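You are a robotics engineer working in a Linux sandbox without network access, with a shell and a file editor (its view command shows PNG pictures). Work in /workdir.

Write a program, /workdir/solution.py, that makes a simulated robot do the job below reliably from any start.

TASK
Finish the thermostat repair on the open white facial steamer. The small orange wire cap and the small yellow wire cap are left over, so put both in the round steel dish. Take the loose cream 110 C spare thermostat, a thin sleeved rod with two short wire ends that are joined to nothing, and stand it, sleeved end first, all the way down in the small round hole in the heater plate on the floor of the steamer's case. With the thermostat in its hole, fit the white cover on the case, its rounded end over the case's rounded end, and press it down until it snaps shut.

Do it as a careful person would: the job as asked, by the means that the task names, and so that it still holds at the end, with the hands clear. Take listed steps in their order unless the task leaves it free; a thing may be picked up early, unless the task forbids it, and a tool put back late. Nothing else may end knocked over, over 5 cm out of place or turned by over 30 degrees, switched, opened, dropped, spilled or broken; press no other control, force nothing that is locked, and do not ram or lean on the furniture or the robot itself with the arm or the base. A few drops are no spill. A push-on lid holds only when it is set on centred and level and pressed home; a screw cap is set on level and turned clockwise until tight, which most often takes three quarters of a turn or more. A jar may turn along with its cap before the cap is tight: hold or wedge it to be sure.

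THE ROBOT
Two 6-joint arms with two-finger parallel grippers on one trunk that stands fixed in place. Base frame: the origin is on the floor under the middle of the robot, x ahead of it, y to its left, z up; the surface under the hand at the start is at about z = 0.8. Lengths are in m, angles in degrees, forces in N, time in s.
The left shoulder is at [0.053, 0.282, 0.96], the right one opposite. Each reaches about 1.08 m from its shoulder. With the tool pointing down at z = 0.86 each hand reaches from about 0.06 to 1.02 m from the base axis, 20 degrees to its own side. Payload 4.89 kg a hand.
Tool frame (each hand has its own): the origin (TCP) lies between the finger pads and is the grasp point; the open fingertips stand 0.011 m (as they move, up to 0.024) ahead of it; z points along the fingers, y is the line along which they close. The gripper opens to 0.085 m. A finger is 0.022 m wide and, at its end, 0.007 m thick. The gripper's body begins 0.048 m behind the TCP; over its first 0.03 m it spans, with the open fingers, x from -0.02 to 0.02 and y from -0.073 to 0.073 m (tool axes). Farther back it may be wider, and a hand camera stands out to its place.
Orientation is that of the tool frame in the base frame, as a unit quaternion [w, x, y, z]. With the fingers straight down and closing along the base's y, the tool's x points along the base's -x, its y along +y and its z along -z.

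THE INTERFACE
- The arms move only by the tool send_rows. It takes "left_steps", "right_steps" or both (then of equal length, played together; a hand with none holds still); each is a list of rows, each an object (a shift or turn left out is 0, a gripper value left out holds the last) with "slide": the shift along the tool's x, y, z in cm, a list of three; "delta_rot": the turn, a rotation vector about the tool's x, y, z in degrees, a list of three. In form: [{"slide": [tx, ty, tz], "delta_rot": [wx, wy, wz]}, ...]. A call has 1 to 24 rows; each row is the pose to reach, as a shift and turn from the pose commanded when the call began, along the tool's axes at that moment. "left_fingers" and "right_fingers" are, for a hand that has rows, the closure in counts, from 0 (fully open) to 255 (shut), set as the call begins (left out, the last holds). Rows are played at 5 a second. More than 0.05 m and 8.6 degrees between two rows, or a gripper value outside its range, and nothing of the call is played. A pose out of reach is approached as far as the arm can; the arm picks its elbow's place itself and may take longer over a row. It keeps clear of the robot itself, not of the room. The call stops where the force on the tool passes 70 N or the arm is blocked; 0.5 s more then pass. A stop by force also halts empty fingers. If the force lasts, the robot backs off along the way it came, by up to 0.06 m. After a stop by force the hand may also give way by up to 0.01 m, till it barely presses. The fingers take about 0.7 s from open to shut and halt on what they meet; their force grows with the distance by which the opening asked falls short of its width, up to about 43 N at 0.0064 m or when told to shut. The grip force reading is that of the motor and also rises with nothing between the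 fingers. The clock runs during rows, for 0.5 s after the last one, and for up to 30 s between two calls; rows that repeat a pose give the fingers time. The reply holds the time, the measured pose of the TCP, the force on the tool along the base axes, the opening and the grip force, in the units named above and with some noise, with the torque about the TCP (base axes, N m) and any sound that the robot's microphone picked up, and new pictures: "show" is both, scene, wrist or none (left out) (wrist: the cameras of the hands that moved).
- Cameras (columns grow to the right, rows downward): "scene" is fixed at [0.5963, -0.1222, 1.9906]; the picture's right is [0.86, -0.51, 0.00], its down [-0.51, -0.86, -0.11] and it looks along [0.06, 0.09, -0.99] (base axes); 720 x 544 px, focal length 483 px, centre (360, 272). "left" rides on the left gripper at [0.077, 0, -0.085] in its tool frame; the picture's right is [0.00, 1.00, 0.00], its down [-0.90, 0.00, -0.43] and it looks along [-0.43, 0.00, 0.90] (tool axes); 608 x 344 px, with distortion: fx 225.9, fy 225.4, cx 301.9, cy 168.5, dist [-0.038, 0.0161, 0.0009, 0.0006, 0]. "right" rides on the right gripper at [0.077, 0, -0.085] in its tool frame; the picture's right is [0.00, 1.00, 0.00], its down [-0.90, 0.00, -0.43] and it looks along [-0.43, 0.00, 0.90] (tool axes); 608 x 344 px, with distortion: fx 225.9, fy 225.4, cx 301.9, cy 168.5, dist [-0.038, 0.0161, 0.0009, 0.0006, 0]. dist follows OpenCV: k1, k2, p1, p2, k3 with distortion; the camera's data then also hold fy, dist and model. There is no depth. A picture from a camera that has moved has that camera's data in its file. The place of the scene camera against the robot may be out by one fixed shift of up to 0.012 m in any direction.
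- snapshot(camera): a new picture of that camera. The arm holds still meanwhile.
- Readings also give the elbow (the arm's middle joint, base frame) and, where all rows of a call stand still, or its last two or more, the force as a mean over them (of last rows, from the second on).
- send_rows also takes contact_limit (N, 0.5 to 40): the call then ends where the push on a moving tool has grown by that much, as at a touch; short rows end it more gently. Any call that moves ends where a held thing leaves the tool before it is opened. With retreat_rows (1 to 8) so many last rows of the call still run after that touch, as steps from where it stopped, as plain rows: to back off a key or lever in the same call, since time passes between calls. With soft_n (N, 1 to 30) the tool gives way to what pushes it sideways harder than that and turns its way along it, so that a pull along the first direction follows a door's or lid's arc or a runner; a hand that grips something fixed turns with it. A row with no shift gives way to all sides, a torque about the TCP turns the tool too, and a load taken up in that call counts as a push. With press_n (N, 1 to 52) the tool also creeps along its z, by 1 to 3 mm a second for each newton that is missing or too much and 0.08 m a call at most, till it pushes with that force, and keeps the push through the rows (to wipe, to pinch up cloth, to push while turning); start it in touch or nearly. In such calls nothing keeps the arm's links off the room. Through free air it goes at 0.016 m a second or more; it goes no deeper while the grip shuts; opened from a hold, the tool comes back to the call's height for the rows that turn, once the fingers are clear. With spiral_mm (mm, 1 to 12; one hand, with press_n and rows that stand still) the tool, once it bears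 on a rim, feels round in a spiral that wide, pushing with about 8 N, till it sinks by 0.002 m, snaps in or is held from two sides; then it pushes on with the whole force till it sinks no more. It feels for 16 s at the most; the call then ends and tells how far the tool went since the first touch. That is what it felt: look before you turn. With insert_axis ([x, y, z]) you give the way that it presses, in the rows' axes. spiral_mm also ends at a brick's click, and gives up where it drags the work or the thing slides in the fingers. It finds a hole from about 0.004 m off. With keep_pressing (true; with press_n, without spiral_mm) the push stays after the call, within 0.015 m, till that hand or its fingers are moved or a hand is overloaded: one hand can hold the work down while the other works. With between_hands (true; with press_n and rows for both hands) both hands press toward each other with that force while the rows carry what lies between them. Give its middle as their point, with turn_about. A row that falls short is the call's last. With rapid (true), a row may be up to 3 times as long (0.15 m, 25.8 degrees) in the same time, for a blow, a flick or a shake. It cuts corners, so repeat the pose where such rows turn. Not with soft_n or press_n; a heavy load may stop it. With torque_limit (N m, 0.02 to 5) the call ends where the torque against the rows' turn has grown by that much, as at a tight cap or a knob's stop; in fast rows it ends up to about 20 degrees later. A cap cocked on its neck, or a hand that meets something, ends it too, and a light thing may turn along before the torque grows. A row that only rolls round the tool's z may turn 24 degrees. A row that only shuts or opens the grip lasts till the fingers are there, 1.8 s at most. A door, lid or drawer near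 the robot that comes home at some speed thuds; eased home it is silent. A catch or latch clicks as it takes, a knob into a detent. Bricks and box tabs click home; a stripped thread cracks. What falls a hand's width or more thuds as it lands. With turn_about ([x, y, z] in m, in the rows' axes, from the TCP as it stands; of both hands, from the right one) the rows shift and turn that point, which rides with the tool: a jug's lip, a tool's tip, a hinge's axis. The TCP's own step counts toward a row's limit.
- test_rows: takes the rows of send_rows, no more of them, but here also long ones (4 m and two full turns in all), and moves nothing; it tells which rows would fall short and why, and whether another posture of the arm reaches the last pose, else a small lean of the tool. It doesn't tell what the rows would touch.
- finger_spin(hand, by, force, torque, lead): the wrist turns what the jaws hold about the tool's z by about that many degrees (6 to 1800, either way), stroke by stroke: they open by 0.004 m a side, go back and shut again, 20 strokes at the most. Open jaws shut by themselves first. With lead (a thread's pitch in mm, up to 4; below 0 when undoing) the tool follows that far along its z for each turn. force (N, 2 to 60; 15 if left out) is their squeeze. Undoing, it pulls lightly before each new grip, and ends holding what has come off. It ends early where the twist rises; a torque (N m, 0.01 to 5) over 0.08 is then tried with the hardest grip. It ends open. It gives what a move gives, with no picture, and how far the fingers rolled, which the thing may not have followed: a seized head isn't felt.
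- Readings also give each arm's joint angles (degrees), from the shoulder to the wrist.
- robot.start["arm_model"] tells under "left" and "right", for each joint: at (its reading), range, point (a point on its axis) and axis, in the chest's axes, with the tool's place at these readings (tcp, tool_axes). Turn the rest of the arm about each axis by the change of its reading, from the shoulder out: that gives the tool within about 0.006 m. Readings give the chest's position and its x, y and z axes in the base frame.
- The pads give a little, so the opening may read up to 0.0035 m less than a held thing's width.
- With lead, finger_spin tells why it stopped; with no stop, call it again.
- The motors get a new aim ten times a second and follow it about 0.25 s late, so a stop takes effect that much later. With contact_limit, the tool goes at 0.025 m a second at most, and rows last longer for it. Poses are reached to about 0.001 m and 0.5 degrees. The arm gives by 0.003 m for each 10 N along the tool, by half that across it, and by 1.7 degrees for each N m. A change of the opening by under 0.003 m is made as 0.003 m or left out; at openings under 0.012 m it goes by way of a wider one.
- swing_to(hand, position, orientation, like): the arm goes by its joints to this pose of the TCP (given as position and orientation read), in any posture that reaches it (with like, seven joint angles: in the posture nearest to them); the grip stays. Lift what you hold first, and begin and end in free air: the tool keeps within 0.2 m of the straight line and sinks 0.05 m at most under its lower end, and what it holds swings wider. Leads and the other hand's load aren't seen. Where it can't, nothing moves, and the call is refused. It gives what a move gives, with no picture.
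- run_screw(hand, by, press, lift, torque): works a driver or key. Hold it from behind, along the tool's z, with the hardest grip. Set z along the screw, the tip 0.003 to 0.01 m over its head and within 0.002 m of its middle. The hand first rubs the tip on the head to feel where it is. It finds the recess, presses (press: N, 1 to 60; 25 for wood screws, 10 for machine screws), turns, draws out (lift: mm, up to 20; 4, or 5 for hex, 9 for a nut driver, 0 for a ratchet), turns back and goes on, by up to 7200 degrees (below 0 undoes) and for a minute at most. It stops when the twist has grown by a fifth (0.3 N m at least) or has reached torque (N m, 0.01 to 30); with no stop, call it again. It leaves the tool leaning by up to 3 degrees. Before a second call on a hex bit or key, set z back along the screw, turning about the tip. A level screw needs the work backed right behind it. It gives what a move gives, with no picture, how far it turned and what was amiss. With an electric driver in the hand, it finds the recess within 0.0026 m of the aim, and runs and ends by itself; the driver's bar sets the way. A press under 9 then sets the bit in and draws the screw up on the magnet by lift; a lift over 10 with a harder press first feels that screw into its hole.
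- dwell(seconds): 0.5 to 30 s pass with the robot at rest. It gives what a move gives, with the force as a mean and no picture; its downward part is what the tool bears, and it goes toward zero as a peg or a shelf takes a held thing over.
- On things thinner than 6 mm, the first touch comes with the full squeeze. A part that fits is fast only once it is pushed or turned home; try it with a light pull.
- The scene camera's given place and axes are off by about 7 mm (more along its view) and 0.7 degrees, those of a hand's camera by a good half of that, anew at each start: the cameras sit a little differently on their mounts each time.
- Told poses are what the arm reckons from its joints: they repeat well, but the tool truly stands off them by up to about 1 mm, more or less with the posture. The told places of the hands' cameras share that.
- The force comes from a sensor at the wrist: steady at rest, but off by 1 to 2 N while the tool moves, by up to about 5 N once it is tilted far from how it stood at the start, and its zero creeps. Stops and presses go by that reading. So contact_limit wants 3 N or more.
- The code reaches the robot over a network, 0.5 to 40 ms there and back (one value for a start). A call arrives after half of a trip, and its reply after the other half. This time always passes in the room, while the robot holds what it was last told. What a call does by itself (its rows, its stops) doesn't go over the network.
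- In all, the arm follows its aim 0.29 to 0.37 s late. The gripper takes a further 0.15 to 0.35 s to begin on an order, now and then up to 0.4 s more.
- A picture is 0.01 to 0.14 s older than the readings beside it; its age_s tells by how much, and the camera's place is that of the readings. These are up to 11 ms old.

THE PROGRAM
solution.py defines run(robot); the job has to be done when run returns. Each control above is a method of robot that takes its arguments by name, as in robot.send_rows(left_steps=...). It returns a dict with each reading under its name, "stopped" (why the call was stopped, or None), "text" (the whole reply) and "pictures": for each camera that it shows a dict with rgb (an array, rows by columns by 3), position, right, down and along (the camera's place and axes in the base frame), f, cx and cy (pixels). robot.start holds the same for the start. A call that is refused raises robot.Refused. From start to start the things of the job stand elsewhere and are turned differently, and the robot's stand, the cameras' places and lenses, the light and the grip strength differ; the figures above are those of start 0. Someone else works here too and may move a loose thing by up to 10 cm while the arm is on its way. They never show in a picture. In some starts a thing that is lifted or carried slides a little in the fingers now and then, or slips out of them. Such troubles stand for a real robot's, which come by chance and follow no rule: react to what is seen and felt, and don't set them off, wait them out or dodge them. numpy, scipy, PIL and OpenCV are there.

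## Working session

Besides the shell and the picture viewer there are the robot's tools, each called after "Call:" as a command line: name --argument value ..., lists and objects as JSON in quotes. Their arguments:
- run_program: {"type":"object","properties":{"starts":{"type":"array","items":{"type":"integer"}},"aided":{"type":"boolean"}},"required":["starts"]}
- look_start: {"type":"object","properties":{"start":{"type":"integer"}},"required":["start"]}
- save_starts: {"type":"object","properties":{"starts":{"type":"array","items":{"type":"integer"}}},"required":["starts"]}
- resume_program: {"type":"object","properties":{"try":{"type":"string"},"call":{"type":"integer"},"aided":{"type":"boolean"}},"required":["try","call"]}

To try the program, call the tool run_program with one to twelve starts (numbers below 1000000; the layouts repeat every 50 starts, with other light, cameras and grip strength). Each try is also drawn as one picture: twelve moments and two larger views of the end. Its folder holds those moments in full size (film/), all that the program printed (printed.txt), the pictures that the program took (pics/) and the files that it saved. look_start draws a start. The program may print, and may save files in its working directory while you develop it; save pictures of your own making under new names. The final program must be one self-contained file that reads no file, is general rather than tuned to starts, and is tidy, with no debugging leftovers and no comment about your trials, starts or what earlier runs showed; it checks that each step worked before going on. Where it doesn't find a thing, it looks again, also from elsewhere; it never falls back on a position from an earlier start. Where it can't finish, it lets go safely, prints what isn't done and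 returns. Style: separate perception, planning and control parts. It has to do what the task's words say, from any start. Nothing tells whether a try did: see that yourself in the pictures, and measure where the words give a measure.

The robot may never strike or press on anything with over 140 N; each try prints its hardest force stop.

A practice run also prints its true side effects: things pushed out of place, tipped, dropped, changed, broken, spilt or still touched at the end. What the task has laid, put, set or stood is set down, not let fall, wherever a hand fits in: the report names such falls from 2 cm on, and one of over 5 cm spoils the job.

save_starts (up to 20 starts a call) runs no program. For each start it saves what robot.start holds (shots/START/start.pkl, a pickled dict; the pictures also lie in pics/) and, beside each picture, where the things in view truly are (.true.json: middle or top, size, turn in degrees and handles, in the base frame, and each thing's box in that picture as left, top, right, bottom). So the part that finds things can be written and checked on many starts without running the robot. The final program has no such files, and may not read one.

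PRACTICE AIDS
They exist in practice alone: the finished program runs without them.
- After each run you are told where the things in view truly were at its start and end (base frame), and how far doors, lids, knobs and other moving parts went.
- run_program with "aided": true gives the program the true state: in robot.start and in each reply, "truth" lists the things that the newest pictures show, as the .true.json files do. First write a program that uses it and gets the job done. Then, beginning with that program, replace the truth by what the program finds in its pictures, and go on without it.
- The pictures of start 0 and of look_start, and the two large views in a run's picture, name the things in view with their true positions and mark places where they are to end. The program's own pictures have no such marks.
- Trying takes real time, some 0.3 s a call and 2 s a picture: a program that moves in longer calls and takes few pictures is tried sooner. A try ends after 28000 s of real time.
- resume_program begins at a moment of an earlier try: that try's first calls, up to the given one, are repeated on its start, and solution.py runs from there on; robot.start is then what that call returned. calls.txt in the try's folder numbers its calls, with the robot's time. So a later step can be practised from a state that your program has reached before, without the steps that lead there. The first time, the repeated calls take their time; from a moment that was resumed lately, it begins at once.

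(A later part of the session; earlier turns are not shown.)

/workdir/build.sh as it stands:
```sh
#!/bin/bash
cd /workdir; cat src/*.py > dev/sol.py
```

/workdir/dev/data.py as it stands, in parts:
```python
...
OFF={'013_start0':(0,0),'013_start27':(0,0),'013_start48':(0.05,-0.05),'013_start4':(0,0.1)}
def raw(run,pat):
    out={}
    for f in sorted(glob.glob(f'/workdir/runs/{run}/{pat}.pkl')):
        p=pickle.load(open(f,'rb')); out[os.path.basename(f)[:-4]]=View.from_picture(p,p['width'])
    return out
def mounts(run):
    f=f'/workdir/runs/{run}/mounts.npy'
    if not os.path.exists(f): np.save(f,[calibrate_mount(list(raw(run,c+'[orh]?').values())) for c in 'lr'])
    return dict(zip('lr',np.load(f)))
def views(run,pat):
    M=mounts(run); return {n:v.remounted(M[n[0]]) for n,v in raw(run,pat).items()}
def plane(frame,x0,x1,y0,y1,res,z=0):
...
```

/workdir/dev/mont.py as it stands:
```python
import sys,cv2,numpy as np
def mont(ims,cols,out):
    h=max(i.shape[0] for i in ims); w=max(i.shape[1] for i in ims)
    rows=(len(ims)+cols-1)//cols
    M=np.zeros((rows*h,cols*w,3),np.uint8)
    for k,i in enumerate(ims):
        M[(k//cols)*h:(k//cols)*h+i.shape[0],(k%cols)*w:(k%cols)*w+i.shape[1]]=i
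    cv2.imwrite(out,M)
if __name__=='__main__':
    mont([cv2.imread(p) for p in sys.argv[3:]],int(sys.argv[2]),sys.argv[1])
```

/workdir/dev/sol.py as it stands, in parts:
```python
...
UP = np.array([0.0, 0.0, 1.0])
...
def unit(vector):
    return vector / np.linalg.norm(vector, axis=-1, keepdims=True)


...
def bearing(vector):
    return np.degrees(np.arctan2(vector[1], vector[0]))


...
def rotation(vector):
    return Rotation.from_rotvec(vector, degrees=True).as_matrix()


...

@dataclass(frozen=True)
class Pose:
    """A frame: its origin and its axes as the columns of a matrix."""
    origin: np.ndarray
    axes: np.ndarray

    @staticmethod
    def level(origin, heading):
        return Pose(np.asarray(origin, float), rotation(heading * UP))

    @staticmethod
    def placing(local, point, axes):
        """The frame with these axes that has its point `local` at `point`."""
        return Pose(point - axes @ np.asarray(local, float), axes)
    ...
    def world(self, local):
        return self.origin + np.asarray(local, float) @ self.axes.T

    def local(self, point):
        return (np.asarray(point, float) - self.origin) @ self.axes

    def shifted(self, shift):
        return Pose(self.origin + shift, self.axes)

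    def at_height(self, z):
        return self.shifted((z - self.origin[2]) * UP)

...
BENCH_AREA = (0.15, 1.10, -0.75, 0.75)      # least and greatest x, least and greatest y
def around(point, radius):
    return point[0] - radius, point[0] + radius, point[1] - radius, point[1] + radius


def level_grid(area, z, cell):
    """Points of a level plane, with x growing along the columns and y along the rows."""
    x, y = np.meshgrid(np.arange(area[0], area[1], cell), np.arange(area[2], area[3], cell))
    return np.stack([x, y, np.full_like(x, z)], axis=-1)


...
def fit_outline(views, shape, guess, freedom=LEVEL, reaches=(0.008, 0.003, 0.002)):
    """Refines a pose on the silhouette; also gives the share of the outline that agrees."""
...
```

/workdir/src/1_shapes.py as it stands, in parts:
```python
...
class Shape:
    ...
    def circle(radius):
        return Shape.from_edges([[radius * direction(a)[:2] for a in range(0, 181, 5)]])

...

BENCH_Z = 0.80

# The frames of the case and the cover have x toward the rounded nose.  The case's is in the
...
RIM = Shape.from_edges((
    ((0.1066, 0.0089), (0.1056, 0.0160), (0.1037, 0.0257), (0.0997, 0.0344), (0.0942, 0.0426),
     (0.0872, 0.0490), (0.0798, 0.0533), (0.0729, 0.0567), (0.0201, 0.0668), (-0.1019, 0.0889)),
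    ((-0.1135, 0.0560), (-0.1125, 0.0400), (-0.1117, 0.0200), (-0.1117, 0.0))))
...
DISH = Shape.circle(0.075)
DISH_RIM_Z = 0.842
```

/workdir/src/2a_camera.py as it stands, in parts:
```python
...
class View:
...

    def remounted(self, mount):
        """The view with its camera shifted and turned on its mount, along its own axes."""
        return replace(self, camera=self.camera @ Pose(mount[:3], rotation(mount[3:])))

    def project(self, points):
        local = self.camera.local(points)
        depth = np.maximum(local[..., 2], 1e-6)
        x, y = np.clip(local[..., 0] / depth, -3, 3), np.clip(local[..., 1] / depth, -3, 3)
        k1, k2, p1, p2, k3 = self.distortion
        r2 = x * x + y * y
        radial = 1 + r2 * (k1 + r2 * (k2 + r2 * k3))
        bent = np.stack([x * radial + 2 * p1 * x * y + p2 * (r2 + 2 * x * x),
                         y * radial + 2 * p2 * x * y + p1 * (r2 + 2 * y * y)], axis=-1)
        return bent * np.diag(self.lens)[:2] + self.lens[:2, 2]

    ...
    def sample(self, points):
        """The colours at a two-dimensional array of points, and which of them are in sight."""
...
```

View /workdir/view/a.png

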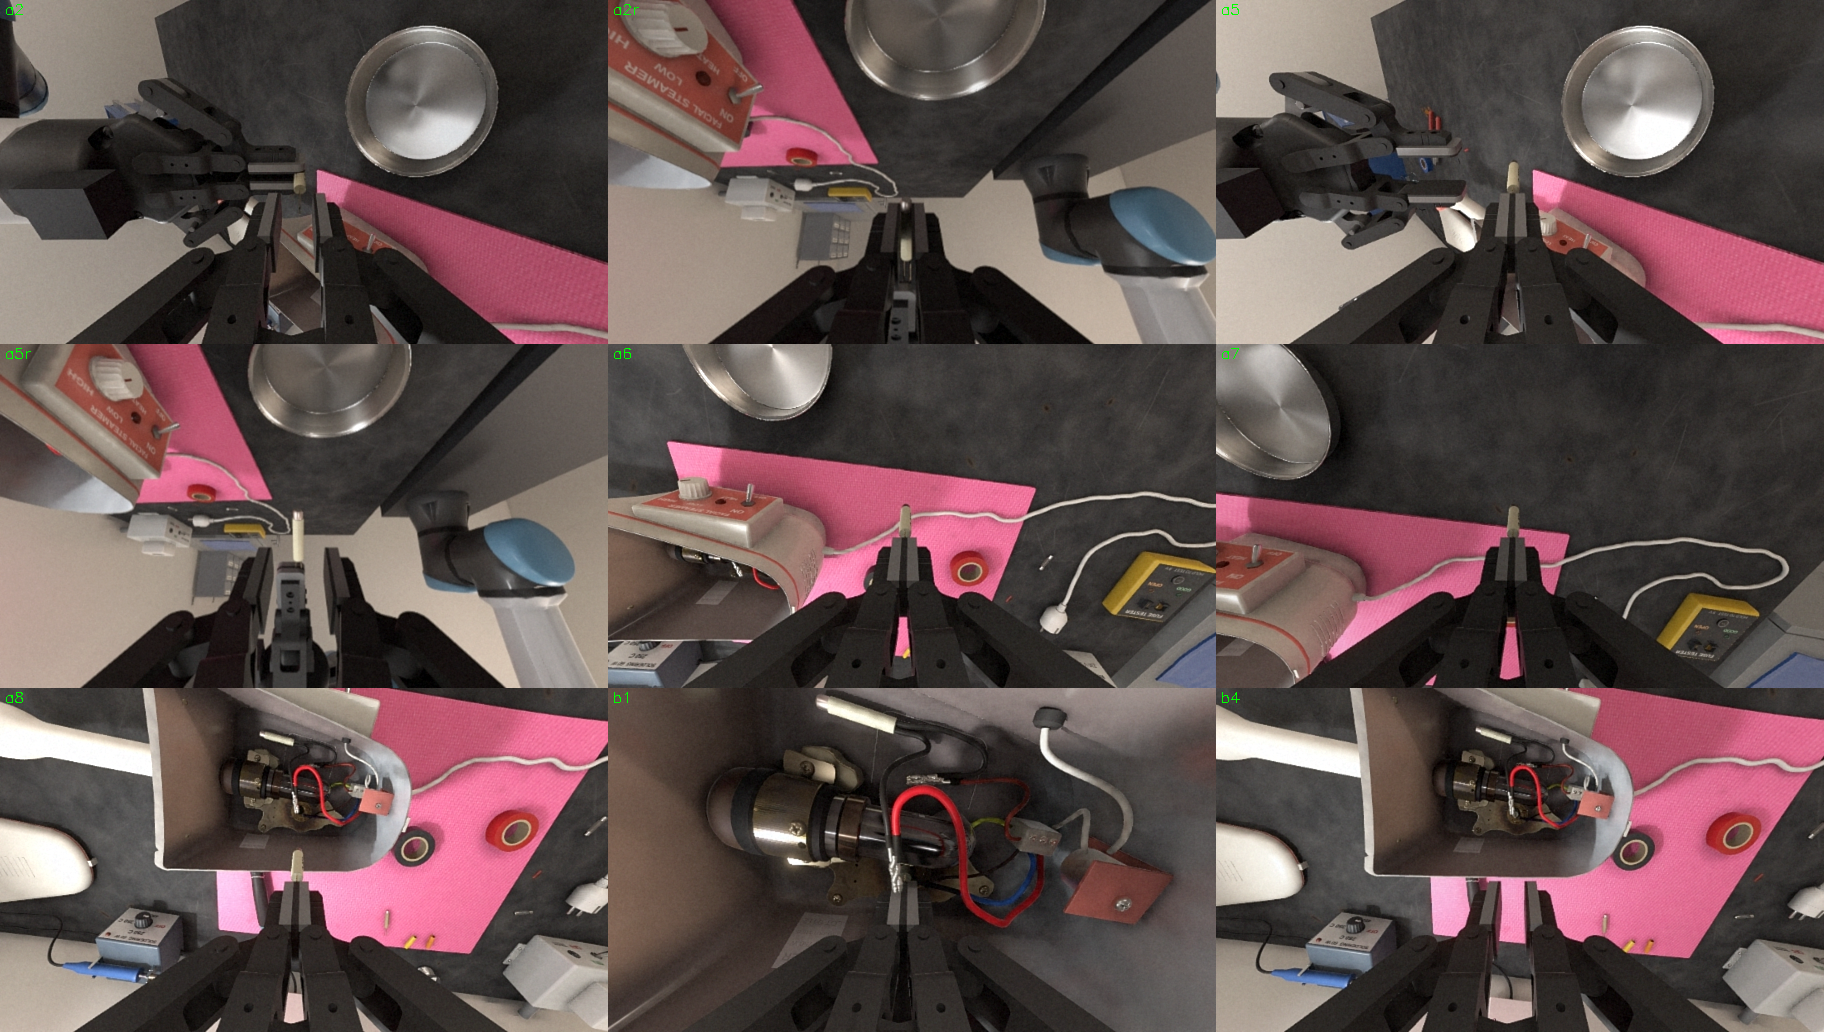

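```bash
cd /workdir; python3 - <<'E'
s=open('src/1_shapes.py').read()
s=s.replace('''BENCH_Z = 0.80
''','''@dataclass(frozen=True)
class Rod:
    """A small cylinder with the ranges of its hue, saturation and brightness."""
    name: str
    length: float
    width: float
    hue: tuple
    saturation: tuple
    brightness: float


BENCH_Z = 0.80
''')
s=s.replace('''DISH_RIM_Z = 0.842
''','''DISH_RIM_Z = 0.842

CAPS = (Rod("orange wire cap", 0.030, 0.009, (14, 36), (0.55, 1.0), 0.35),
        Rod("yellow wire cap", 0.030, 0.009, (37, 68), (0.50, 1.0), 0.35))
THERMOSTAT = Rod("spare thermostat", 0.034, 0.007, (25, 100), (0.04, 0.36), 0.55)  # its sleeve
THERMOSTAT_TIP = 0.006      # the bare metal beyond the sleeve

HOLE = np.array([0.0166, -0.028, -0.094])       # its mouth, in the case's frame
HOLE_RADIUS = 0.005
HOLE_DEPTH = 0.032
''')
open('src/1_shapes.py','w').write(s)
s=open('src/2a_camera.py').read()
s=s.replace('''    def remounted(self, mount):
        """The view with its camera shifted and turned on its mount, along its own axes."""
        return replace(self, camera=self.camera @ Pose(mount[:3], rotation(mount[3:])))
''','''    def corrected(self, mount, gains):
        """The view with its camera shifted and turned on its mount, and its colours balanced."""
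        return replace(self, camera=self.camera @ Pose(mount[:3], rotation(mount[3:])),
                       rgb=np.uint8(np.clip(self.rgb * gains + 0.5, 0, 255)))
''')
s+='''def calibrate_colours(views):
    """The gains that make the darker greys of the views neutral."""
    pixels = np.vstack([view.rgb[view.free > 0][::11] for view in views]).astype(float)
    bright, dim = pixels.max(axis=1), pixels.min(axis=1)
    greys = pixels[(dim > 0.65 * bright) & (bright > 25) & (bright < 140)]
    return 1 / np.median(greys / greys.mean(axis=1, keepdims=True), axis=0)


'''
open('src/2a_camera.py','w').write(s)
s=open('dev/data.py').read()
s=s.replace("    M=mounts(run); return {n:v.remounted(M[n[0]]) for","    M=mounts(run); G={c:calibrate_colours(list(raw(run,c+'[or]?').values())) for c in 'lr'}\n    return {n:v.corrected(M[n[0]],G[n[0]]) for")
open('dev/data.py','w').write(s)
E
cat > src/2c_small.py <<'E'
# ---------------------------------------------------------------------------------------
# Perception: small things, by their colours
# ---------------------------------------------------------------------------------------

@dataclass(frozen=True, eq=False)
class Sighting:
    """A rod seen from `eye`, with its direction and how well it fits what is looked for."""
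    centre: np.ndarray
    along: np.ndarray
    eye: np.ndarray
    score: float


def sight_rods(view, rod, grid):
    """The blobs on a level grid that have the rod's colour and size."""
    colours, seen = view.sample(grid)
    hue, saturation, brightness = cv2.split(cv2.cvtColor(colours / 255, cv2.COLOR_RGB2HSV))
    mask = ((hue > rod.hue[0]) & (hue < rod.hue[1]) & (brightness > rod.brightness)
            & (saturation > rod.saturation[0]) & (saturation <= rod.saturation[1]))
    mask = cv2.morphologyEx(np.uint8(mask & seen), cv2.MORPH_CLOSE, np.ones((3, 3)))
    border = cv2.erode(np.uint8(seen), np.ones((5, 5)), borderValue=0) == 0
    count, labels, stats, _ = cv2.connectedComponentsWithStats(mask)
    cell = np.linalg.norm(grid[0, 1] - grid[0, 0])
    sizes = stats[:, cv2.CC_STAT_AREA] * cell ** 2 / (rod.length * rod.width)
    for label in np.flatnonzero((sizes > 0.4) & (sizes < 2.6)):
        blob = labels == label
        centre = grid[blob].mean(axis=0)
        variances, axes = np.linalg.eigh(np.cov(grid[blob].T))
        (width, length), (across, along) = np.sqrt(12 * np.abs(variances[1:])), axes.T[1:]
        sight = unit(centre - view.camera.origin)
        if border[blob].any() or sight[2] > -0.55:
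            continue
        widened = rod.width * np.hypot(1, sight @ across / sight[2])
        misfit = np.hypot(np.log(length / rod.length) / 0.2, np.log(width / widened + 1e-9) / 0.3)
        if misfit < 2:
            yield Sighting(centre, along, view.camera.origin,
                           np.exp(-0.25 * misfit ** 2) * brightness[blob].mean() ** 2)


def meeting_point(sightings):
    """Where the lines of sight meet; where they are nearly parallel, it keeps its height."""
    matrix = 0.002 * np.outer(UP, UP)
    vector = matrix @ sightings[0].centre
    for sighting in sightings:
        sight = unit(sighting.centre - sighting.eye)
        matrix = matrix + np.eye(3) - np.outer(sight, sight)
        vector = vector + sighting.eye - sight * (sight @ sighting.eye)
    return np.linalg.solve(matrix, vector)


def find_rod(views, rod, area, allowed, z=BENCH_Z + 0.007):
    """The level pose of the best rod in the area, with x along it, or None.

    Only sightings that are `allowed` count, and marks that lie flat on the bench do not.
    """
    grid = level_grid(area, z, np.clip((area[1] - area[0]) / 500, 0.0005, 0.0014))
    sightings = [s for view in views for s in sight_rods(view, rod, grid) if allowed(s)]
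    best, best_score = None, 0.0
    for first in sightings:
        group = [s for s in sightings if np.linalg.norm(s.centre - first.centre) < 0.012]
        centre = meeting_point(group)
        score = sum(s.score for s in group)
        if centre[2] > BENCH_Z + 0.0015 and score > best_score:
            along = sum(s.score * s.along * np.sign(s.along @ first.along) for s in group)
            best, best_score = Pose.level(centre, bearing(along)), score
    return best


def frame_grid(frame, half_length, half_width, cell):
    """Points of a frame's xy-plane, with its origin in the middle."""
    x, y = (cell * np.arange(-round(half / cell), round(half / cell) + 1)
            for half in (half_length, half_width))
    return frame.world(np.stack(np.broadcast_arrays(x, y[:, None], 0.0), axis=-1))


def fit_sleeve(view, guess, reach, turns):
    """The thermostat's cream sleeve in the xy-plane of a guessed frame, and how plain it is."""
    cell = 0.0004
    length, width = (2 * round(size / 2 / cell) + 1 for size in (THERMOSTAT.length, THERMOSTAT.width))
    template = np.pad(np.ones((width, length), np.float32), 8)
    best = guess, -1.0
    for turn in turns:
        frame = guess @ Pose.level(np.zeros(3), turn)
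        grid = frame_grid(frame, reach + template.shape[1] // 2 * cell,
                          reach + template.shape[0] // 2 * cell, cell)
        colours, _ = view.sample(grid)
        cream = np.clip(colours[..., :2].min(axis=2) - colours[..., 2], 0, 25)
        match = cv2.matchTemplate(cream, template, cv2.TM_CCOEFF_NORMED)
        _, score, _, (column, row) = cv2.minMaxLoc(match)
        if score > best[1]:
            centre = grid[row + template.shape[0] // 2, column + template.shape[1] // 2]
            best = Pose(centre, frame.axes), score
    return best


def toward_wires(view, sleeve):
    """The level sleeve's frame, turned so that x points to the end with the wires."""
    def wire_marks(frame):
        beyond = frame.shifted(frame.axes[:, 0] * (THERMOSTAT.length / 2 + 0.0145))
        colours, _ = view.sample(frame_grid(beyond, 0.005, 0.008, 0.0004))
        across = colours.mean(axis=1)
        middle = np.abs(np.linspace(-0.008, 0.008, len(across))) < 0.0035
        return np.abs(across[middle] - np.median(across[~middle], axis=0)).mean()

    return max((sleeve, Pose.level(sleeve.origin, sleeve.heading + 180)), key=wire_marks)


def find_hole(views, case):
    """The mouth of the dark round hole near its place in the case, and how plain it is."""
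    cell = 0.00025
    disc = frame_grid(Pose.level(np.zeros(3), 0), HOLE_RADIUS + 0.003, HOLE_RADIUS + 0.003, cell)
    template = np.float32(np.linalg.norm(disc, axis=2) > HOLE_RADIUS)
    grid = frame_grid(Pose(case.world(HOLE), case.axes), 0.014, 0.014, cell)
    images = [np.log(colours.mean(axis=2) + 10)
              for colours, seen in (view.sample(grid) for view in views) if seen.all()]
    if not images:
        return case.world(HOLE), 0.0
    image = np.median([image - np.median(image) for image in images], axis=0)
    _, score, _, (column, row) = cv2.minMaxLoc(cv2.matchTemplate(image, template, cv2.TM_CCOEFF_NORMED))
    return grid[row + len(template) // 2, column + len(template) // 2], score


def behind_steamer(case, sighting):
    """Whether the line of sight runs into the open case or through it."""
    eye, point = case.local(sighting.eye), case.local(sighting.centre)
    at_rim = point + (eye - point) * point[2] / (point[2] - eye[2])
    return bool(np.all(np.sum((at_rim - RIM.points) * RIM.normals, axis=1) < 0.004))


E
./build.sh; cat > /tmp/a.py <<'E'
import sys; sys.path.insert(0,'/workdir/dev')
from data import *
import time
for run in OFF:
    o=np.r_[OFF[run],0]; case=Pose.level(o+[0.645,-0.0066,0.945],90); V=views(run,'[lr]??'); ok=lambda s:not behind_steamer(case,s)
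    print(run,{c:calibrate_colours(list(raw(run,c+'[or]?').values())) for c in 'lr'})
    W=[v for n,v in V.items() if n[1] in 'or']
    for rod in (*CAPS,THERMOSTAT):
        t=time.time(); f=find_rod(W,rod,BENCH_AREA,ok); t=time.time()-t
        g=level_grid(BENCH_AREA,0.807,0.0014); S=[s for v in W for s in sight_rods(v,rod,g) if ok(s)]
        cl={}
        for s in S:
            k=next((k for k in cl if np.linalg.norm(np.array(k)-s.centre[:2])<0.015),tuple(s.centre[:2].round(3).tolist())); cl.setdefault(k,[]).append(s)
        print(' ',rod.name,f.origin-o,round(f.heading,1),round(t,1),[(k,len(v),round(float(sum(s.score for s in v)),1),round(float(meeting_point(v)[2]),4)) for k,v in cl.items()])
        C=[V[n] for n in (('rt0','rt1') if rod is THERMOSTAT else ('lc0','lc1'))]
        f=find_rod(C,rod,around(f.origin,0.15),ok); print('     close',f.origin-o,round(f.heading,1),end=' ')
        if rod is THERMOSTAT:
            for v in C:
                s,q=fit_sleeve(v,f.at_height(0.8035),0.006,np.arange(-5,5.1,1)); s=toward_wires(v,s); print('|',s.origin-o,round(s.heading,1),round(q,2),end='')
        print()
    for h in 'lr':
        H=[v for n,v in V.items() if n[0]==h and n[1] in 'rh']; c,_=fit_outline(H,RIM,case); p,q=find_hole(H,c); print('  hole',p-o,c.local(p),round(q,2))
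E
python3 /tmp/a.py
```

```text
013_start0 {'l': array([0.9487, 1.009 , 1.0476]), 'r': array([0.9492, 1.0106, 1.0455])}
  orange wire cap [0.8931 0.3163 0.8091] -172.7 1.5 [((0.894, 0.316), 10, 5.2, 0.8091), ((0.48, -0.547), 3, 0.5, 0.7992)]
     close [0.8946 0.3166 0.8067] -174.4 
  yellow wire cap [0.9005 0.2754 0.8113] 171.0 1.4 [((0.906, 0.276), 10, 4.9, 0.8113)]
     close [0.9013 0.2765 0.8091] 168.5 
  spare thermostat [ 0.3919 -0.1495  0.8051] -179.6 1.7 [((0.196, 0.456), 1, 0.1, 0.807), ((0.392, -0.149), 14, 8.2, 0.8051), ((0.609, -0.179), 1, 0.2, 0.807), ((0.835, -0.33), 1, 0.3, 0.807), ((0.923, -0.412), 1, 0.3, 0.807), ((0.708, 0.223), 2, 0.5, 0.8083), ((0.365, -0.038), 1, 0.2, 0.807), ((0.401, 0.108), 1, 0.2, 0.807)]
     close [ 0.3921 -0.1503  0.8065] -179.9 | [ 0.3929 -0.1499  0.8035] 0.1 0.88| [ 0.3937 -0.1499  0.8035] 0.1 0.91
  hole [0.6731 0.0098 0.851 ] [ 0.0163 -0.0283 -0.094 ] 0.88
  hole [0.6744 0.0107 0.851 ] [ 0.0171 -0.0295 -0.094 ] 0.71
013_start27 {'l': array([1.049 , 0.9769, 0.9789]), 'r': array([1.0392, 0.9944, 0.9697])}
  orange wire cap [0.8944 0.3166 0.8091] -172.5 1.4 [((0.901, 0.278), 5, 2.4, 0.807), ((0.895, 0.317), 10, 5.2, 0.8091), ((0.482, -0.548), 3, 0.7, 0.8)]
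     close [0.8949 0.3168 0.807 ] -174.7 
  yellow wire cap [0.9024 0.2758 0.811 ] 170.7 1.3 [((0.906, 0.278), 9, 3.9, 0.811)]
     close [0.8995 0.2773 0.8134] 168.4 
  spare thermostat [ 0.3923 -0.1496  0.8042] -180.0 1.8 [((0.563, 0.548), 1, 0.2, 0.807), ((0.392, -0.147), 14, 7.4, 0.8042), ((0.511, 0.441), 1, 0.2, 0.807), ((0.478, 0.533), 1, 0.2, 0.807), ((0.472, 0.72), 1, 0.2, 0.807), ((0.234, 0.07), 1, 0.2, 0.807), ((1.0, 0.343), 1, 0.3, 0.807), ((0.296, 0.016), 3, 0.8, 0.8279), ((1.0, 0.366), 2, 0.9, 0.8163), ((0.53, 0.153), 1, 0.3, 0.807), ((0.354, 0.12), 1, 0.3, 0.807), ((0.725, 0.201), 1, 0.3, 0.807), ((0.261, 0.171), 1, 0.2, 0.807), ((0.284, 0.175), 1, 0.3, 0.807), ((1.068, -0.312), 1, 0.2, 0.807), ((0.203, 0.086), 1, 0.3, 0.807), ((0.336, 0.147), 1, 0.4, 0.807), ((0.98, -0.248), 1, 0.3, 0.807), ((0.986, -0.264), 1, 0.2, 0.807), ((0.987, -0.229), 1, 0.2, 0.807), ((0.227, 0.106), 1, 0.3, 0.807)]
     close [ 0.3922 -0.1505  0.8073] -179.9 | [ 0.3942 -0.1501  0.8035] 0.1 0.91| [ 0.3946 -0.1501  0.8035] 0.1 0.92
  hole [0.6739 0.0106 0.851 ] [ 0.0166 -0.0287 -0.094 ] 0.87
  hole [0.6753 0.01   0.851 ] [ 0.0168 -0.0295 -0.094 ] 0.77
013_start48 {'l': array([0.8768, 1.0101, 1.1489]), 'r': array([0.9041, 0.9831, 1.14  ])}
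  orange wire cap [0.8943 0.3151 0.8099] -170.4 1.1 [((0.949, 0.265), 6, 3.3, 0.8099), ((0.529, -0.597), 3, 0.8, 0.8001)]
     close [0.8944 0.3151 0.8113] -174.4 
  yellow wire cap [0.9008 0.2735 0.8131] 171.6 1.1 [((0.961, 0.224), 6, 2.7, 0.8131)]
     close [0.9022 0.2751 0.8119] 168.5 
  spare thermostat [ 0.3891 -0.1521  0.8039] -178.9 1.5 [((0.441, -0.2), 3, 1.0, 0.8039), ((0.504, 0.23), 2, 0.4, 0.8398), ((0.474, 0.181), 1, 0.3, 0.807), ((0.986, -0.523), 1, 0.2, 0.807), ((0.421, 0.197), 1, 0.2, 0.807), ((0.64, -0.197), 1, 0.1, 0.807), ((0.206, -0.245), 1, 0.1, 0.807), ((0.402, 0.253), 1, 0.2, 0.807), ((0.343, 0.286), 2, 0.4, 0.8644), ((1.039, -0.27), 1, 0.2, 0.807), ((0.318, 0.258), 1, 0.2, 0.807), ((0.434, 0.321), 1, 0.3, 0.807)]Traceback (most recent call last):
  File "/tmp/a.py", line 16, in <module>
    f=find_rod(C,rod,around(f.origin,0.15),ok); print('     close',f.origin-o,round(f.heading,1),end=' ')
                                                                   ^^^^^^^^
AttributeError: 'NoneType' object has no attribute 'origin'
```

```bash
cd /workdir; python3 - <<'E'
s=open('src/2a_camera.py').read()
a=s.index("        return replace(self, camera"); b=s.index("    def project")
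s=s[:a]+'''        unclipped = np.clip((255.0 - self.rgb.max(axis=2, keepdims=True)) / 20, 0, 1)
        balanced = self.rgb * (1 + (gains - 1) * unclipped)
        return replace(self, camera=self.camera @ Pose(mount[:3], rotation(mount[3:])),
                       rgb=np.uint8(np.clip(balanced + 0.5, 0, 255)))

'''+s[b:]
open('src/2a_camera.py','w').write(s)
s=open('src/1_shapes.py').read()
a=s.index("CAPS = "); b=s.index("HOLE = ")
s=s[:a]+'''CAPS = (Rod("orange wire cap", 0.030, 0.009, hue=(18, 37), saturation=(0.5, 1), brightness=0.35),
        Rod("yellow wire cap", 0.030, 0.009, hue=(37, 65), saturation=(0.5, 1), brightness=0.35))
THERMOSTAT = Rod("spare thermostat", 0.034, 0.007,      # the size is that of its sleeve
                 hue=(30, 85), saturation=(0, 0.36), brightness=0.55)
THERMOSTAT_TIP = 0.006                                  # the bare metal beyond the sleeve

'''+s[b:]
open('src/1_shapes.py','w').write(s)
s=open('src/2c_small.py').read()
a=s.index("    hue, saturation, brightness = cv2.split"); b=s.index("    mask = cv2.morph")
s=s[:a]+'''    hue, saturation, brightness = cv2.split(cv2.cvtColor(colours / 255, cv2.COLOR_RGB2HSV))
    warm = ((hue > 12) & (hue < 100)) | (saturation < 0.08)
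    mask = (warm & (brightness > rod.brightness)
            & (saturation >= rod.saturation[0]) & (saturation <= rod.saturation[1]))
'''+s[b:]
s=s.replace('''        if border[blob].any() or sight[2] > -0.55:
''','''        colour = np.median(colours[blob], axis=0)[None, None] / 255
        tone, tint, _ = cv2.cvtColor(colour, cv2.COLOR_RGB2HSV).ravel()
        if border[blob].any() or sight[2] > -0.55 or tint < 0.05 or not rod.hue[0] < tone <= rod.hue[1]:
''')
a=s.index("def fit_sleeve"); b=s.index("def toward_wires")
s=s[:a]+'''def fit_sleeve(view, guess, reach, turns):
    """The thermostat in the xy-plane of a guessed frame, and how plain it is.

    The frame has its origin in the middle of the sleeve, and x toward the wires.
    """
    cell, half = 0.0004, THERMOSTAT.length / 2
    x, y, _ = frame_grid(Pose.level(np.zeros(3), 0), half + 0.006, 0.0068, cell).T
    sleeve = (np.abs(x) < half) & (np.abs(y) < THERMOSTAT.width / 2)
    metal = ((x < -half) & (np.abs(y) < 0.0029)) * 0.6 + ((x > half) & (np.abs(y) < 0.0024)) * 0.2
    template = np.float32([sleeve + metal, sleeve]).T.copy()
    rows, columns = template.shape[0] // 2, template.shape[1] // 2
    best = guess, -1.0
    for turn in turns:
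        frame = guess @ Pose.level(np.zeros(3), turn)
        grid = frame_grid(frame, reach + columns * cell, reach + rows * cell, cell)
        colours, _ = view.sample(grid)
        cream = np.clip(colours[..., :2].min(axis=2) - colours[..., 2], 0, 25)
        match = cv2.matchTemplate(cv2.merge([colours[..., 1] / 6, cream]), template,
                                  cv2.TM_CCOEFF_NORMED)
        _, score, _, (column, row) = cv2.minMaxLoc(match)
        if score > best[1]:
            best = Pose(grid[row + rows, column + columns], frame.axes), score
    return best


'''+s[b:]
open('src/2c_small.py','w').write(s)
s=open('/tmp/a.py').read()
s=s.replace("s,q=fit_sleeve(v,f.at_height(0.8035),0.006,np.arange(-5,5.1,1)); s=toward_wires(v,s);","s,q=fit_sleeve(v,toward_wires(v,f.at_height(0.8035)),0.006,np.arange(-5,5.1,1));")
s=s.replace("for k,v in cl.items()]","for k,v in cl.items() if sum(s.score for s in v)>0.35]").replace("print(run,{c:calibrate_colours(list(raw(run,c+'[or]?').values())) for c in 'lr'})","print(run)")
s+='''        g=frame_grid(Pose(c.world(HOLE),c.axes),.014,.014,.00025)
        if run in ('013_start0','013_start27'):
            I=[bgr(v.sample(g)[0],0.5) for v in H]
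            for i in I: cv2.circle(i,(56,56),20,(0,255,0),1)
            ims+=(I+[I[0]*0]*12)[:12]
mont(ims,12,'/workdir/view/a.png')
'''
open('/tmp/a.py','w').write("ims=[]\n"+s)
E
./build.sh; python3 /tmp/a.py; cp /tmp/a.py dev/t_small.py
```

```text
013_start0
  orange wire cap [0.8929 0.3161 0.8095] -172.7 1.3 [((0.903, 0.276), 2, 1.1, 0.8084), ((0.896, 0.316), 10, 5.7, 0.8095), ((0.48, -0.547), 3, 0.5, 0.7995)]
     close [0.8944 0.3166 0.807 ] -174.6 
  yellow wire cap [0.9006 0.2765 0.8095] 171.3 1.2 [((0.903, 0.278), 9, 5.5, 0.8095)]
     close [0.9011 0.2767 0.8098] 167.9 
  spare thermostat [ 0.391  -0.1497  0.8047] -179.7 2.0 [((0.39, -0.149), 14, 7.8, 0.8047)]
     close [ 0.3912 -0.1501  0.8135] -179.4 | [ 0.3936 -0.1504  0.8035] 0.6 0.88| [ 0.394  -0.1501  0.8035] -0.4 0.9
  hole [0.6732 0.0098 0.851 ] [ 0.0163 -0.0283 -0.094 ] 0.89
  hole [0.6745 0.0107 0.851 ] [ 0.0171 -0.0295 -0.094 ] 0.71
013_start27
  orange wire cap [0.8944 0.3166 0.8092] -172.4 1.5 [((0.904, 0.277), 4, 2.2, 0.8085), ((0.896, 0.317), 10, 5.6, 0.8092), ((0.482, -0.548), 3, 0.6, 0.8)]
     close [0.8947 0.3168 0.8075] -174.6 
  yellow wire cap [0.9024 0.2772 0.8094] 171.0 1.3 [((0.905, 0.278), 7, 4.4, 0.8094)]
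     close [0.9001 0.2774 0.8121] 167.6 
  spare thermostat [ 0.3918 -0.1498  0.8039] 180.0 1.9 [((0.391, -0.147), 13, 7.0, 0.8039), ((1.0, 0.366), 1, 0.4, 0.807)]
     close [ 0.3897 -0.1504  0.8246] -179.1 | [ 0.3941 -0.1504  0.8035] -0.1 0.87| [ 0.3945 -0.1504  0.8035] -0.1 0.88
  hole [0.6739 0.0106 0.851 ] [ 0.0166 -0.0288 -0.094 ] 0.87
  hole [0.6753 0.01   0.851 ] [ 0.0168 -0.0295 -0.094 ] 0.77
013_start48
  orange wire cap [0.8928 0.3139 0.8118] -171.3 1.4 [((0.957, 0.225), 2, 1.1, 0.8088), ((0.95, 0.265), 7, 4.3, 0.8118), ((0.529, -0.596), 3, 0.7, 0.8003)]
     close [0.8945 0.3151 0.8113] -174.3 
  yellow wire cap [0.8999 0.2741 0.8119] 171.7 1.2 [((0.958, 0.225), 6, 4.0, 0.8119)]
     close [0.9015 0.2753 0.8126] 167.8 
  spare thermostat [ 0.3914 -0.1503  0.8053] -179.8 1.7 [((0.44, -0.201), 8, 4.7, 0.8053), ((0.911, 0.161), 2, 1.0, 0.8121)]
     close [ 0.3888 -0.1509  0.8206] 179.8 | [ 0.3924 -0.1505  0.8035] -0.2 0.86| [ 0.3924 -0.1504  0.8035] 0.8 0.87
  hole [0.6739 0.0082 0.851 ] [ 0.0164 -0.0288 -0.094 ] 0.87
  hole [0.6736 0.0101 0.851 ] [ 0.0169 -0.029  -0.094 ] 0.76
013_start4
  orange wire cap [0.8936 0.3162 0.8099] -172.3 1.2 [((0.904, 0.376), 4, 1.8, 0.8105), ((0.896, 0.418), 10, 4.3, 0.8099), ((0.482, -0.45), 3, 0.5, 0.7999)]
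     close [0.8931 0.3162 0.8105] -174.8 
  yellow wire cap [0.9012 0.2765 0.8098] 171.0 1.2 [((0.903, 0.378), 8, 3.8, 0.8098)]
     close [0.9018 0.2767 0.8088] 167.8 
  spare thermostat [ 0.3919 -0.1501  0.8039] 179.7 1.8 [((0.391, -0.049), 10, 4.5, 0.8039), ((0.858, 0.312), 1, 0.4, 0.807)]
     close [ 0.3926 -0.1503  0.8077] -179.7 | [ 0.395  -0.1502  0.8035] 0.3 0.87| [ 0.395  -0.1502  0.8035] 0.3 0.9
  hole [0.6734 0.0102 0.851 ] [ 0.0164 -0.0285 -0.094 ] 0.89
  hole [0.6757 0.0101 0.851 ] [ 0.0166 -0.0298 -0.094 ] 0.82
```

View /workdir/view/a.png

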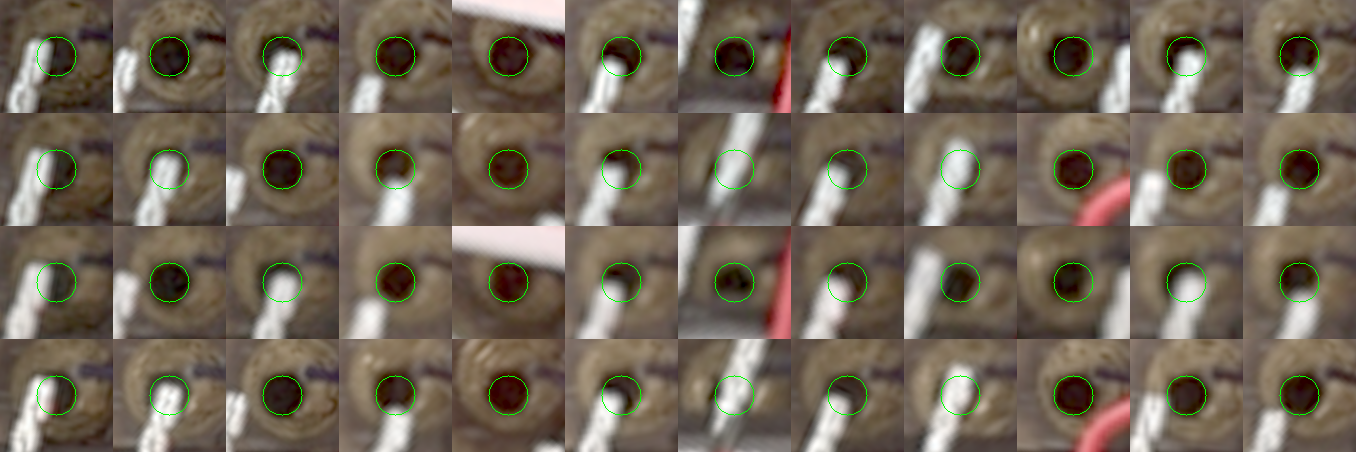

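```bash
cd /workdir && ls && wc -l src/*.py && cat src/0_head.py src/1_shapes.py
```

```text
build.sh
dev
pics
runs
shots
solution.py
src
start0
view
  114 src/0_head.py
   76 src/1_shapes.py
  120 src/2a_camera.py
  105 src/2b_outline.py
  137 src/2c_small.py
   59 src/3_planning.py
   95 src/4_control.py
  706 total
"""Finish the thermostat repair on the facial steamer.

The wire caps go into the steel dish, the spare thermostat into the heater hole, and the
cover onto the case.  Parts: geometry, the known shapes, perception, planning, control, job.
Lengths are in metres and angles in degrees, in the robot's base frame.
"""
import itertools
from dataclasses import dataclass, replace

import cv2
import numpy as np
from scipy.optimize import least_squares
from scipy.spatial.transform import Rotation


class Trouble(Exception):
    """A step did not work out; the message says what was seen or felt."""


# ---------------------------------------------------------------------------------------
# Geometry
# ---------------------------------------------------------------------------------------

UP = np.array([0.0, 0.0, 1.0])
FINGERS_DOWN = np.diag([-1.0, 1.0, -1.0])


def unit(vector):
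    return vector / np.linalg.norm(vector, axis=-1, keepdims=True)


def wrap(angle):
    return (angle + 180.0) % 360.0 - 180.0


def bearing(vector):
    return np.degrees(np.arctan2(vector[1], vector[0]))


def direction(heading):
    return np.array([np.cos(np.radians(heading)), np.sin(np.radians(heading)), 0.0])


def rotation(vector):
    return Rotation.from_rotvec(vector, degrees=True).as_matrix()


def rotation_vector(matrix):
    return Rotation.from_matrix(matrix).as_rotvec(degrees=True)


def swing(start, end):
    """The rotation vector of the shortest turn from one direction to another."""
    axis = np.cross(start, end)
    sine = np.linalg.norm(axis)
    return axis * np.degrees(np.arctan2(sine, start @ end)) / max(sine, 1e-12)


def downward(heading, lean=0.0, toward=None):
    """Tool axes with the fingers down and the camera facing `heading`.

    The fingers are then leaned to point toward `toward`, which is the heading if left out.
    """
    toward = heading if toward is None else toward
    return rotation(lean * direction(toward - 90)) @ rotation(heading * UP) @ FINGERS_DOWN


def robust_fit(misses, start, spread, noise):
    """The values, expected within `spread` of zero, for which most misses are within noise."""
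    def residuals(values):
        miss = misses(values) / noise
        return np.append(np.sign(miss) * np.sqrt(np.log1p(miss ** 2)), values / spread)

    return least_squares(residuals, start, x_scale=spread).x


@dataclass(frozen=True)
class Pose:
    """A frame: its origin and its axes as the columns of a matrix."""
    origin: np.ndarray
    axes: np.ndarray

    @staticmethod
    def level(origin, heading):
        return Pose(np.asarray(origin, float), rotation(heading * UP))

    @staticmethod
    def placing(local, point, axes):
        """The frame with these axes that has its point `local` at `point`."""
        return Pose(point - axes @ np.asarray(local, float), axes)

    @property
    def heading(self):
        return bearing(self.axes[:, 0])

    def world(self, local):
        return self.origin + np.asarray(local, float) @ self.axes.T

    def local(self, point):
        return (np.asarray(point, float) - self.origin) @ self.axes

    def shifted(self, shift):
        return Pose(self.origin + shift, self.axes)

    def at_height(self, z):
        return self.shifted((z - self.origin[2]) * UP)

    def inverse(self):
        return Pose(-self.origin @ self.axes, self.axes.T)

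    def __matmul__(self, other):
        return Pose(self.world(other.origin), self.axes @ other.axes)


# ---------------------------------------------------------------------------------------
# The shapes of the things
# ---------------------------------------------------------------------------------------

@dataclass(frozen=True, eq=False)
class Shape:
    """A level outline with its outward normals, and the wall above it as (scale, height)."""
    points: np.ndarray
    normals: np.ndarray
    wall: np.ndarray

    @staticmethod
    def from_edges(edges, wall=((1.0, 0.0),), spacing=0.004):
        """Builds it of polygonal lines on the side y > 0, from +x to -x, and their mirror."""
        points, normals = [], []
        for start, end in (pair for edge in edges for pair in itertools.pairwise(np.array(edge))):
            count = max(1, round(np.linalg.norm(end - start) / spacing))
            along = unit(end - start)
            points += [[*(start + (end - start) * (k + 0.5) / count), 0] for k in range(count)]
            normals += [[along[1], -along[0], 0]] * count
        mirrored = [np.vstack([half, np.multiply(half, [1, -1, 1])]) for half in (points, normals)]
        return Shape(*mirrored, np.array(wall))

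    @staticmethod
    def circle(radius):
        return Shape.from_edges([[radius * direction(a)[:2] for a in range(0, 181, 5)]])

    def silhouette(self, eye):
        """For each point of the outline, the point of its wall that stands out farthest."""
        scale, height = self.wall.T
        levels = self.points[:, None] * scale[:, None] + UP * height[:, None]
        outward = np.sum((levels - eye) * self.normals[:, None], axis=2) / (eye[2] - height)
        return levels[np.arange(len(levels)), np.argmax(outward, axis=1)]


@dataclass(frozen=True)
class Rod:
    """A small cylinder with the ranges of its hue, saturation and brightness."""
    name: str
    length: float
    width: float
    hue: tuple
    saturation: tuple
    brightness: float


BENCH_Z = 0.80

# The frames of the case and the cover have x toward the rounded nose.  The case's is in the
# plane of its rim, the cover's in that of its lower edge.
RIM = Shape.from_edges((
    ((0.1066, 0.0089), (0.1056, 0.0160), (0.1037, 0.0257), (0.0997, 0.0344), (0.0942, 0.0426),
     (0.0872, 0.0490), (0.0798, 0.0533), (0.0729, 0.0567), (0.0201, 0.0668), (-0.1019, 0.0889)),
    ((-0.1135, 0.0560), (-0.1125, 0.0400), (-0.1117, 0.0200), (-0.1117, 0.0))))
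RIM_Z = 0.945
COVER = Shape.from_edges((
    ((0.1051, 0.0083), (0.1042, 0.0153), (0.1022, 0.0256), (0.0990, 0.0334), (0.0942, 0.0412),
     (0.0887, 0.0477), (0.0818, 0.0521), (0.0720, 0.0574), (0.0211, 0.0678), (-0.1010, 0.0893)),
    ((-0.1131, 0.0570), (-0.1122, 0.0410), (-0.1116, 0.0200), (-0.1117, 0.0))),
    wall=((1.0, 0.0), (0.993, 0.008), (0.943, 0.016), (0.85, 0.020)))
COVER_FEET = 0.009

DISH = Shape.circle(0.075)
DISH_RIM_Z = 0.842

CAPS = (Rod("orange wire cap", 0.030, 0.009, hue=(18, 37), saturation=(0.5, 1), brightness=0.35),
        Rod("yellow wire cap", 0.030, 0.009, hue=(37, 65), saturation=(0.5, 1), brightness=0.35))
THERMOSTAT = Rod("spare thermostat", 0.034, 0.007,      # the size is that of its sleeve
                 hue=(30, 85), saturation=(0, 0.36), brightness=0.55)
THERMOSTAT_TIP = 0.006                                  # the bare metal beyond the sleeve

HOLE = np.array([0.0166, -0.028, -0.094])       # its mouth, in the case's frame
HOLE_RADIUS = 0.005
HOLE_DEPTH = 0.032
```

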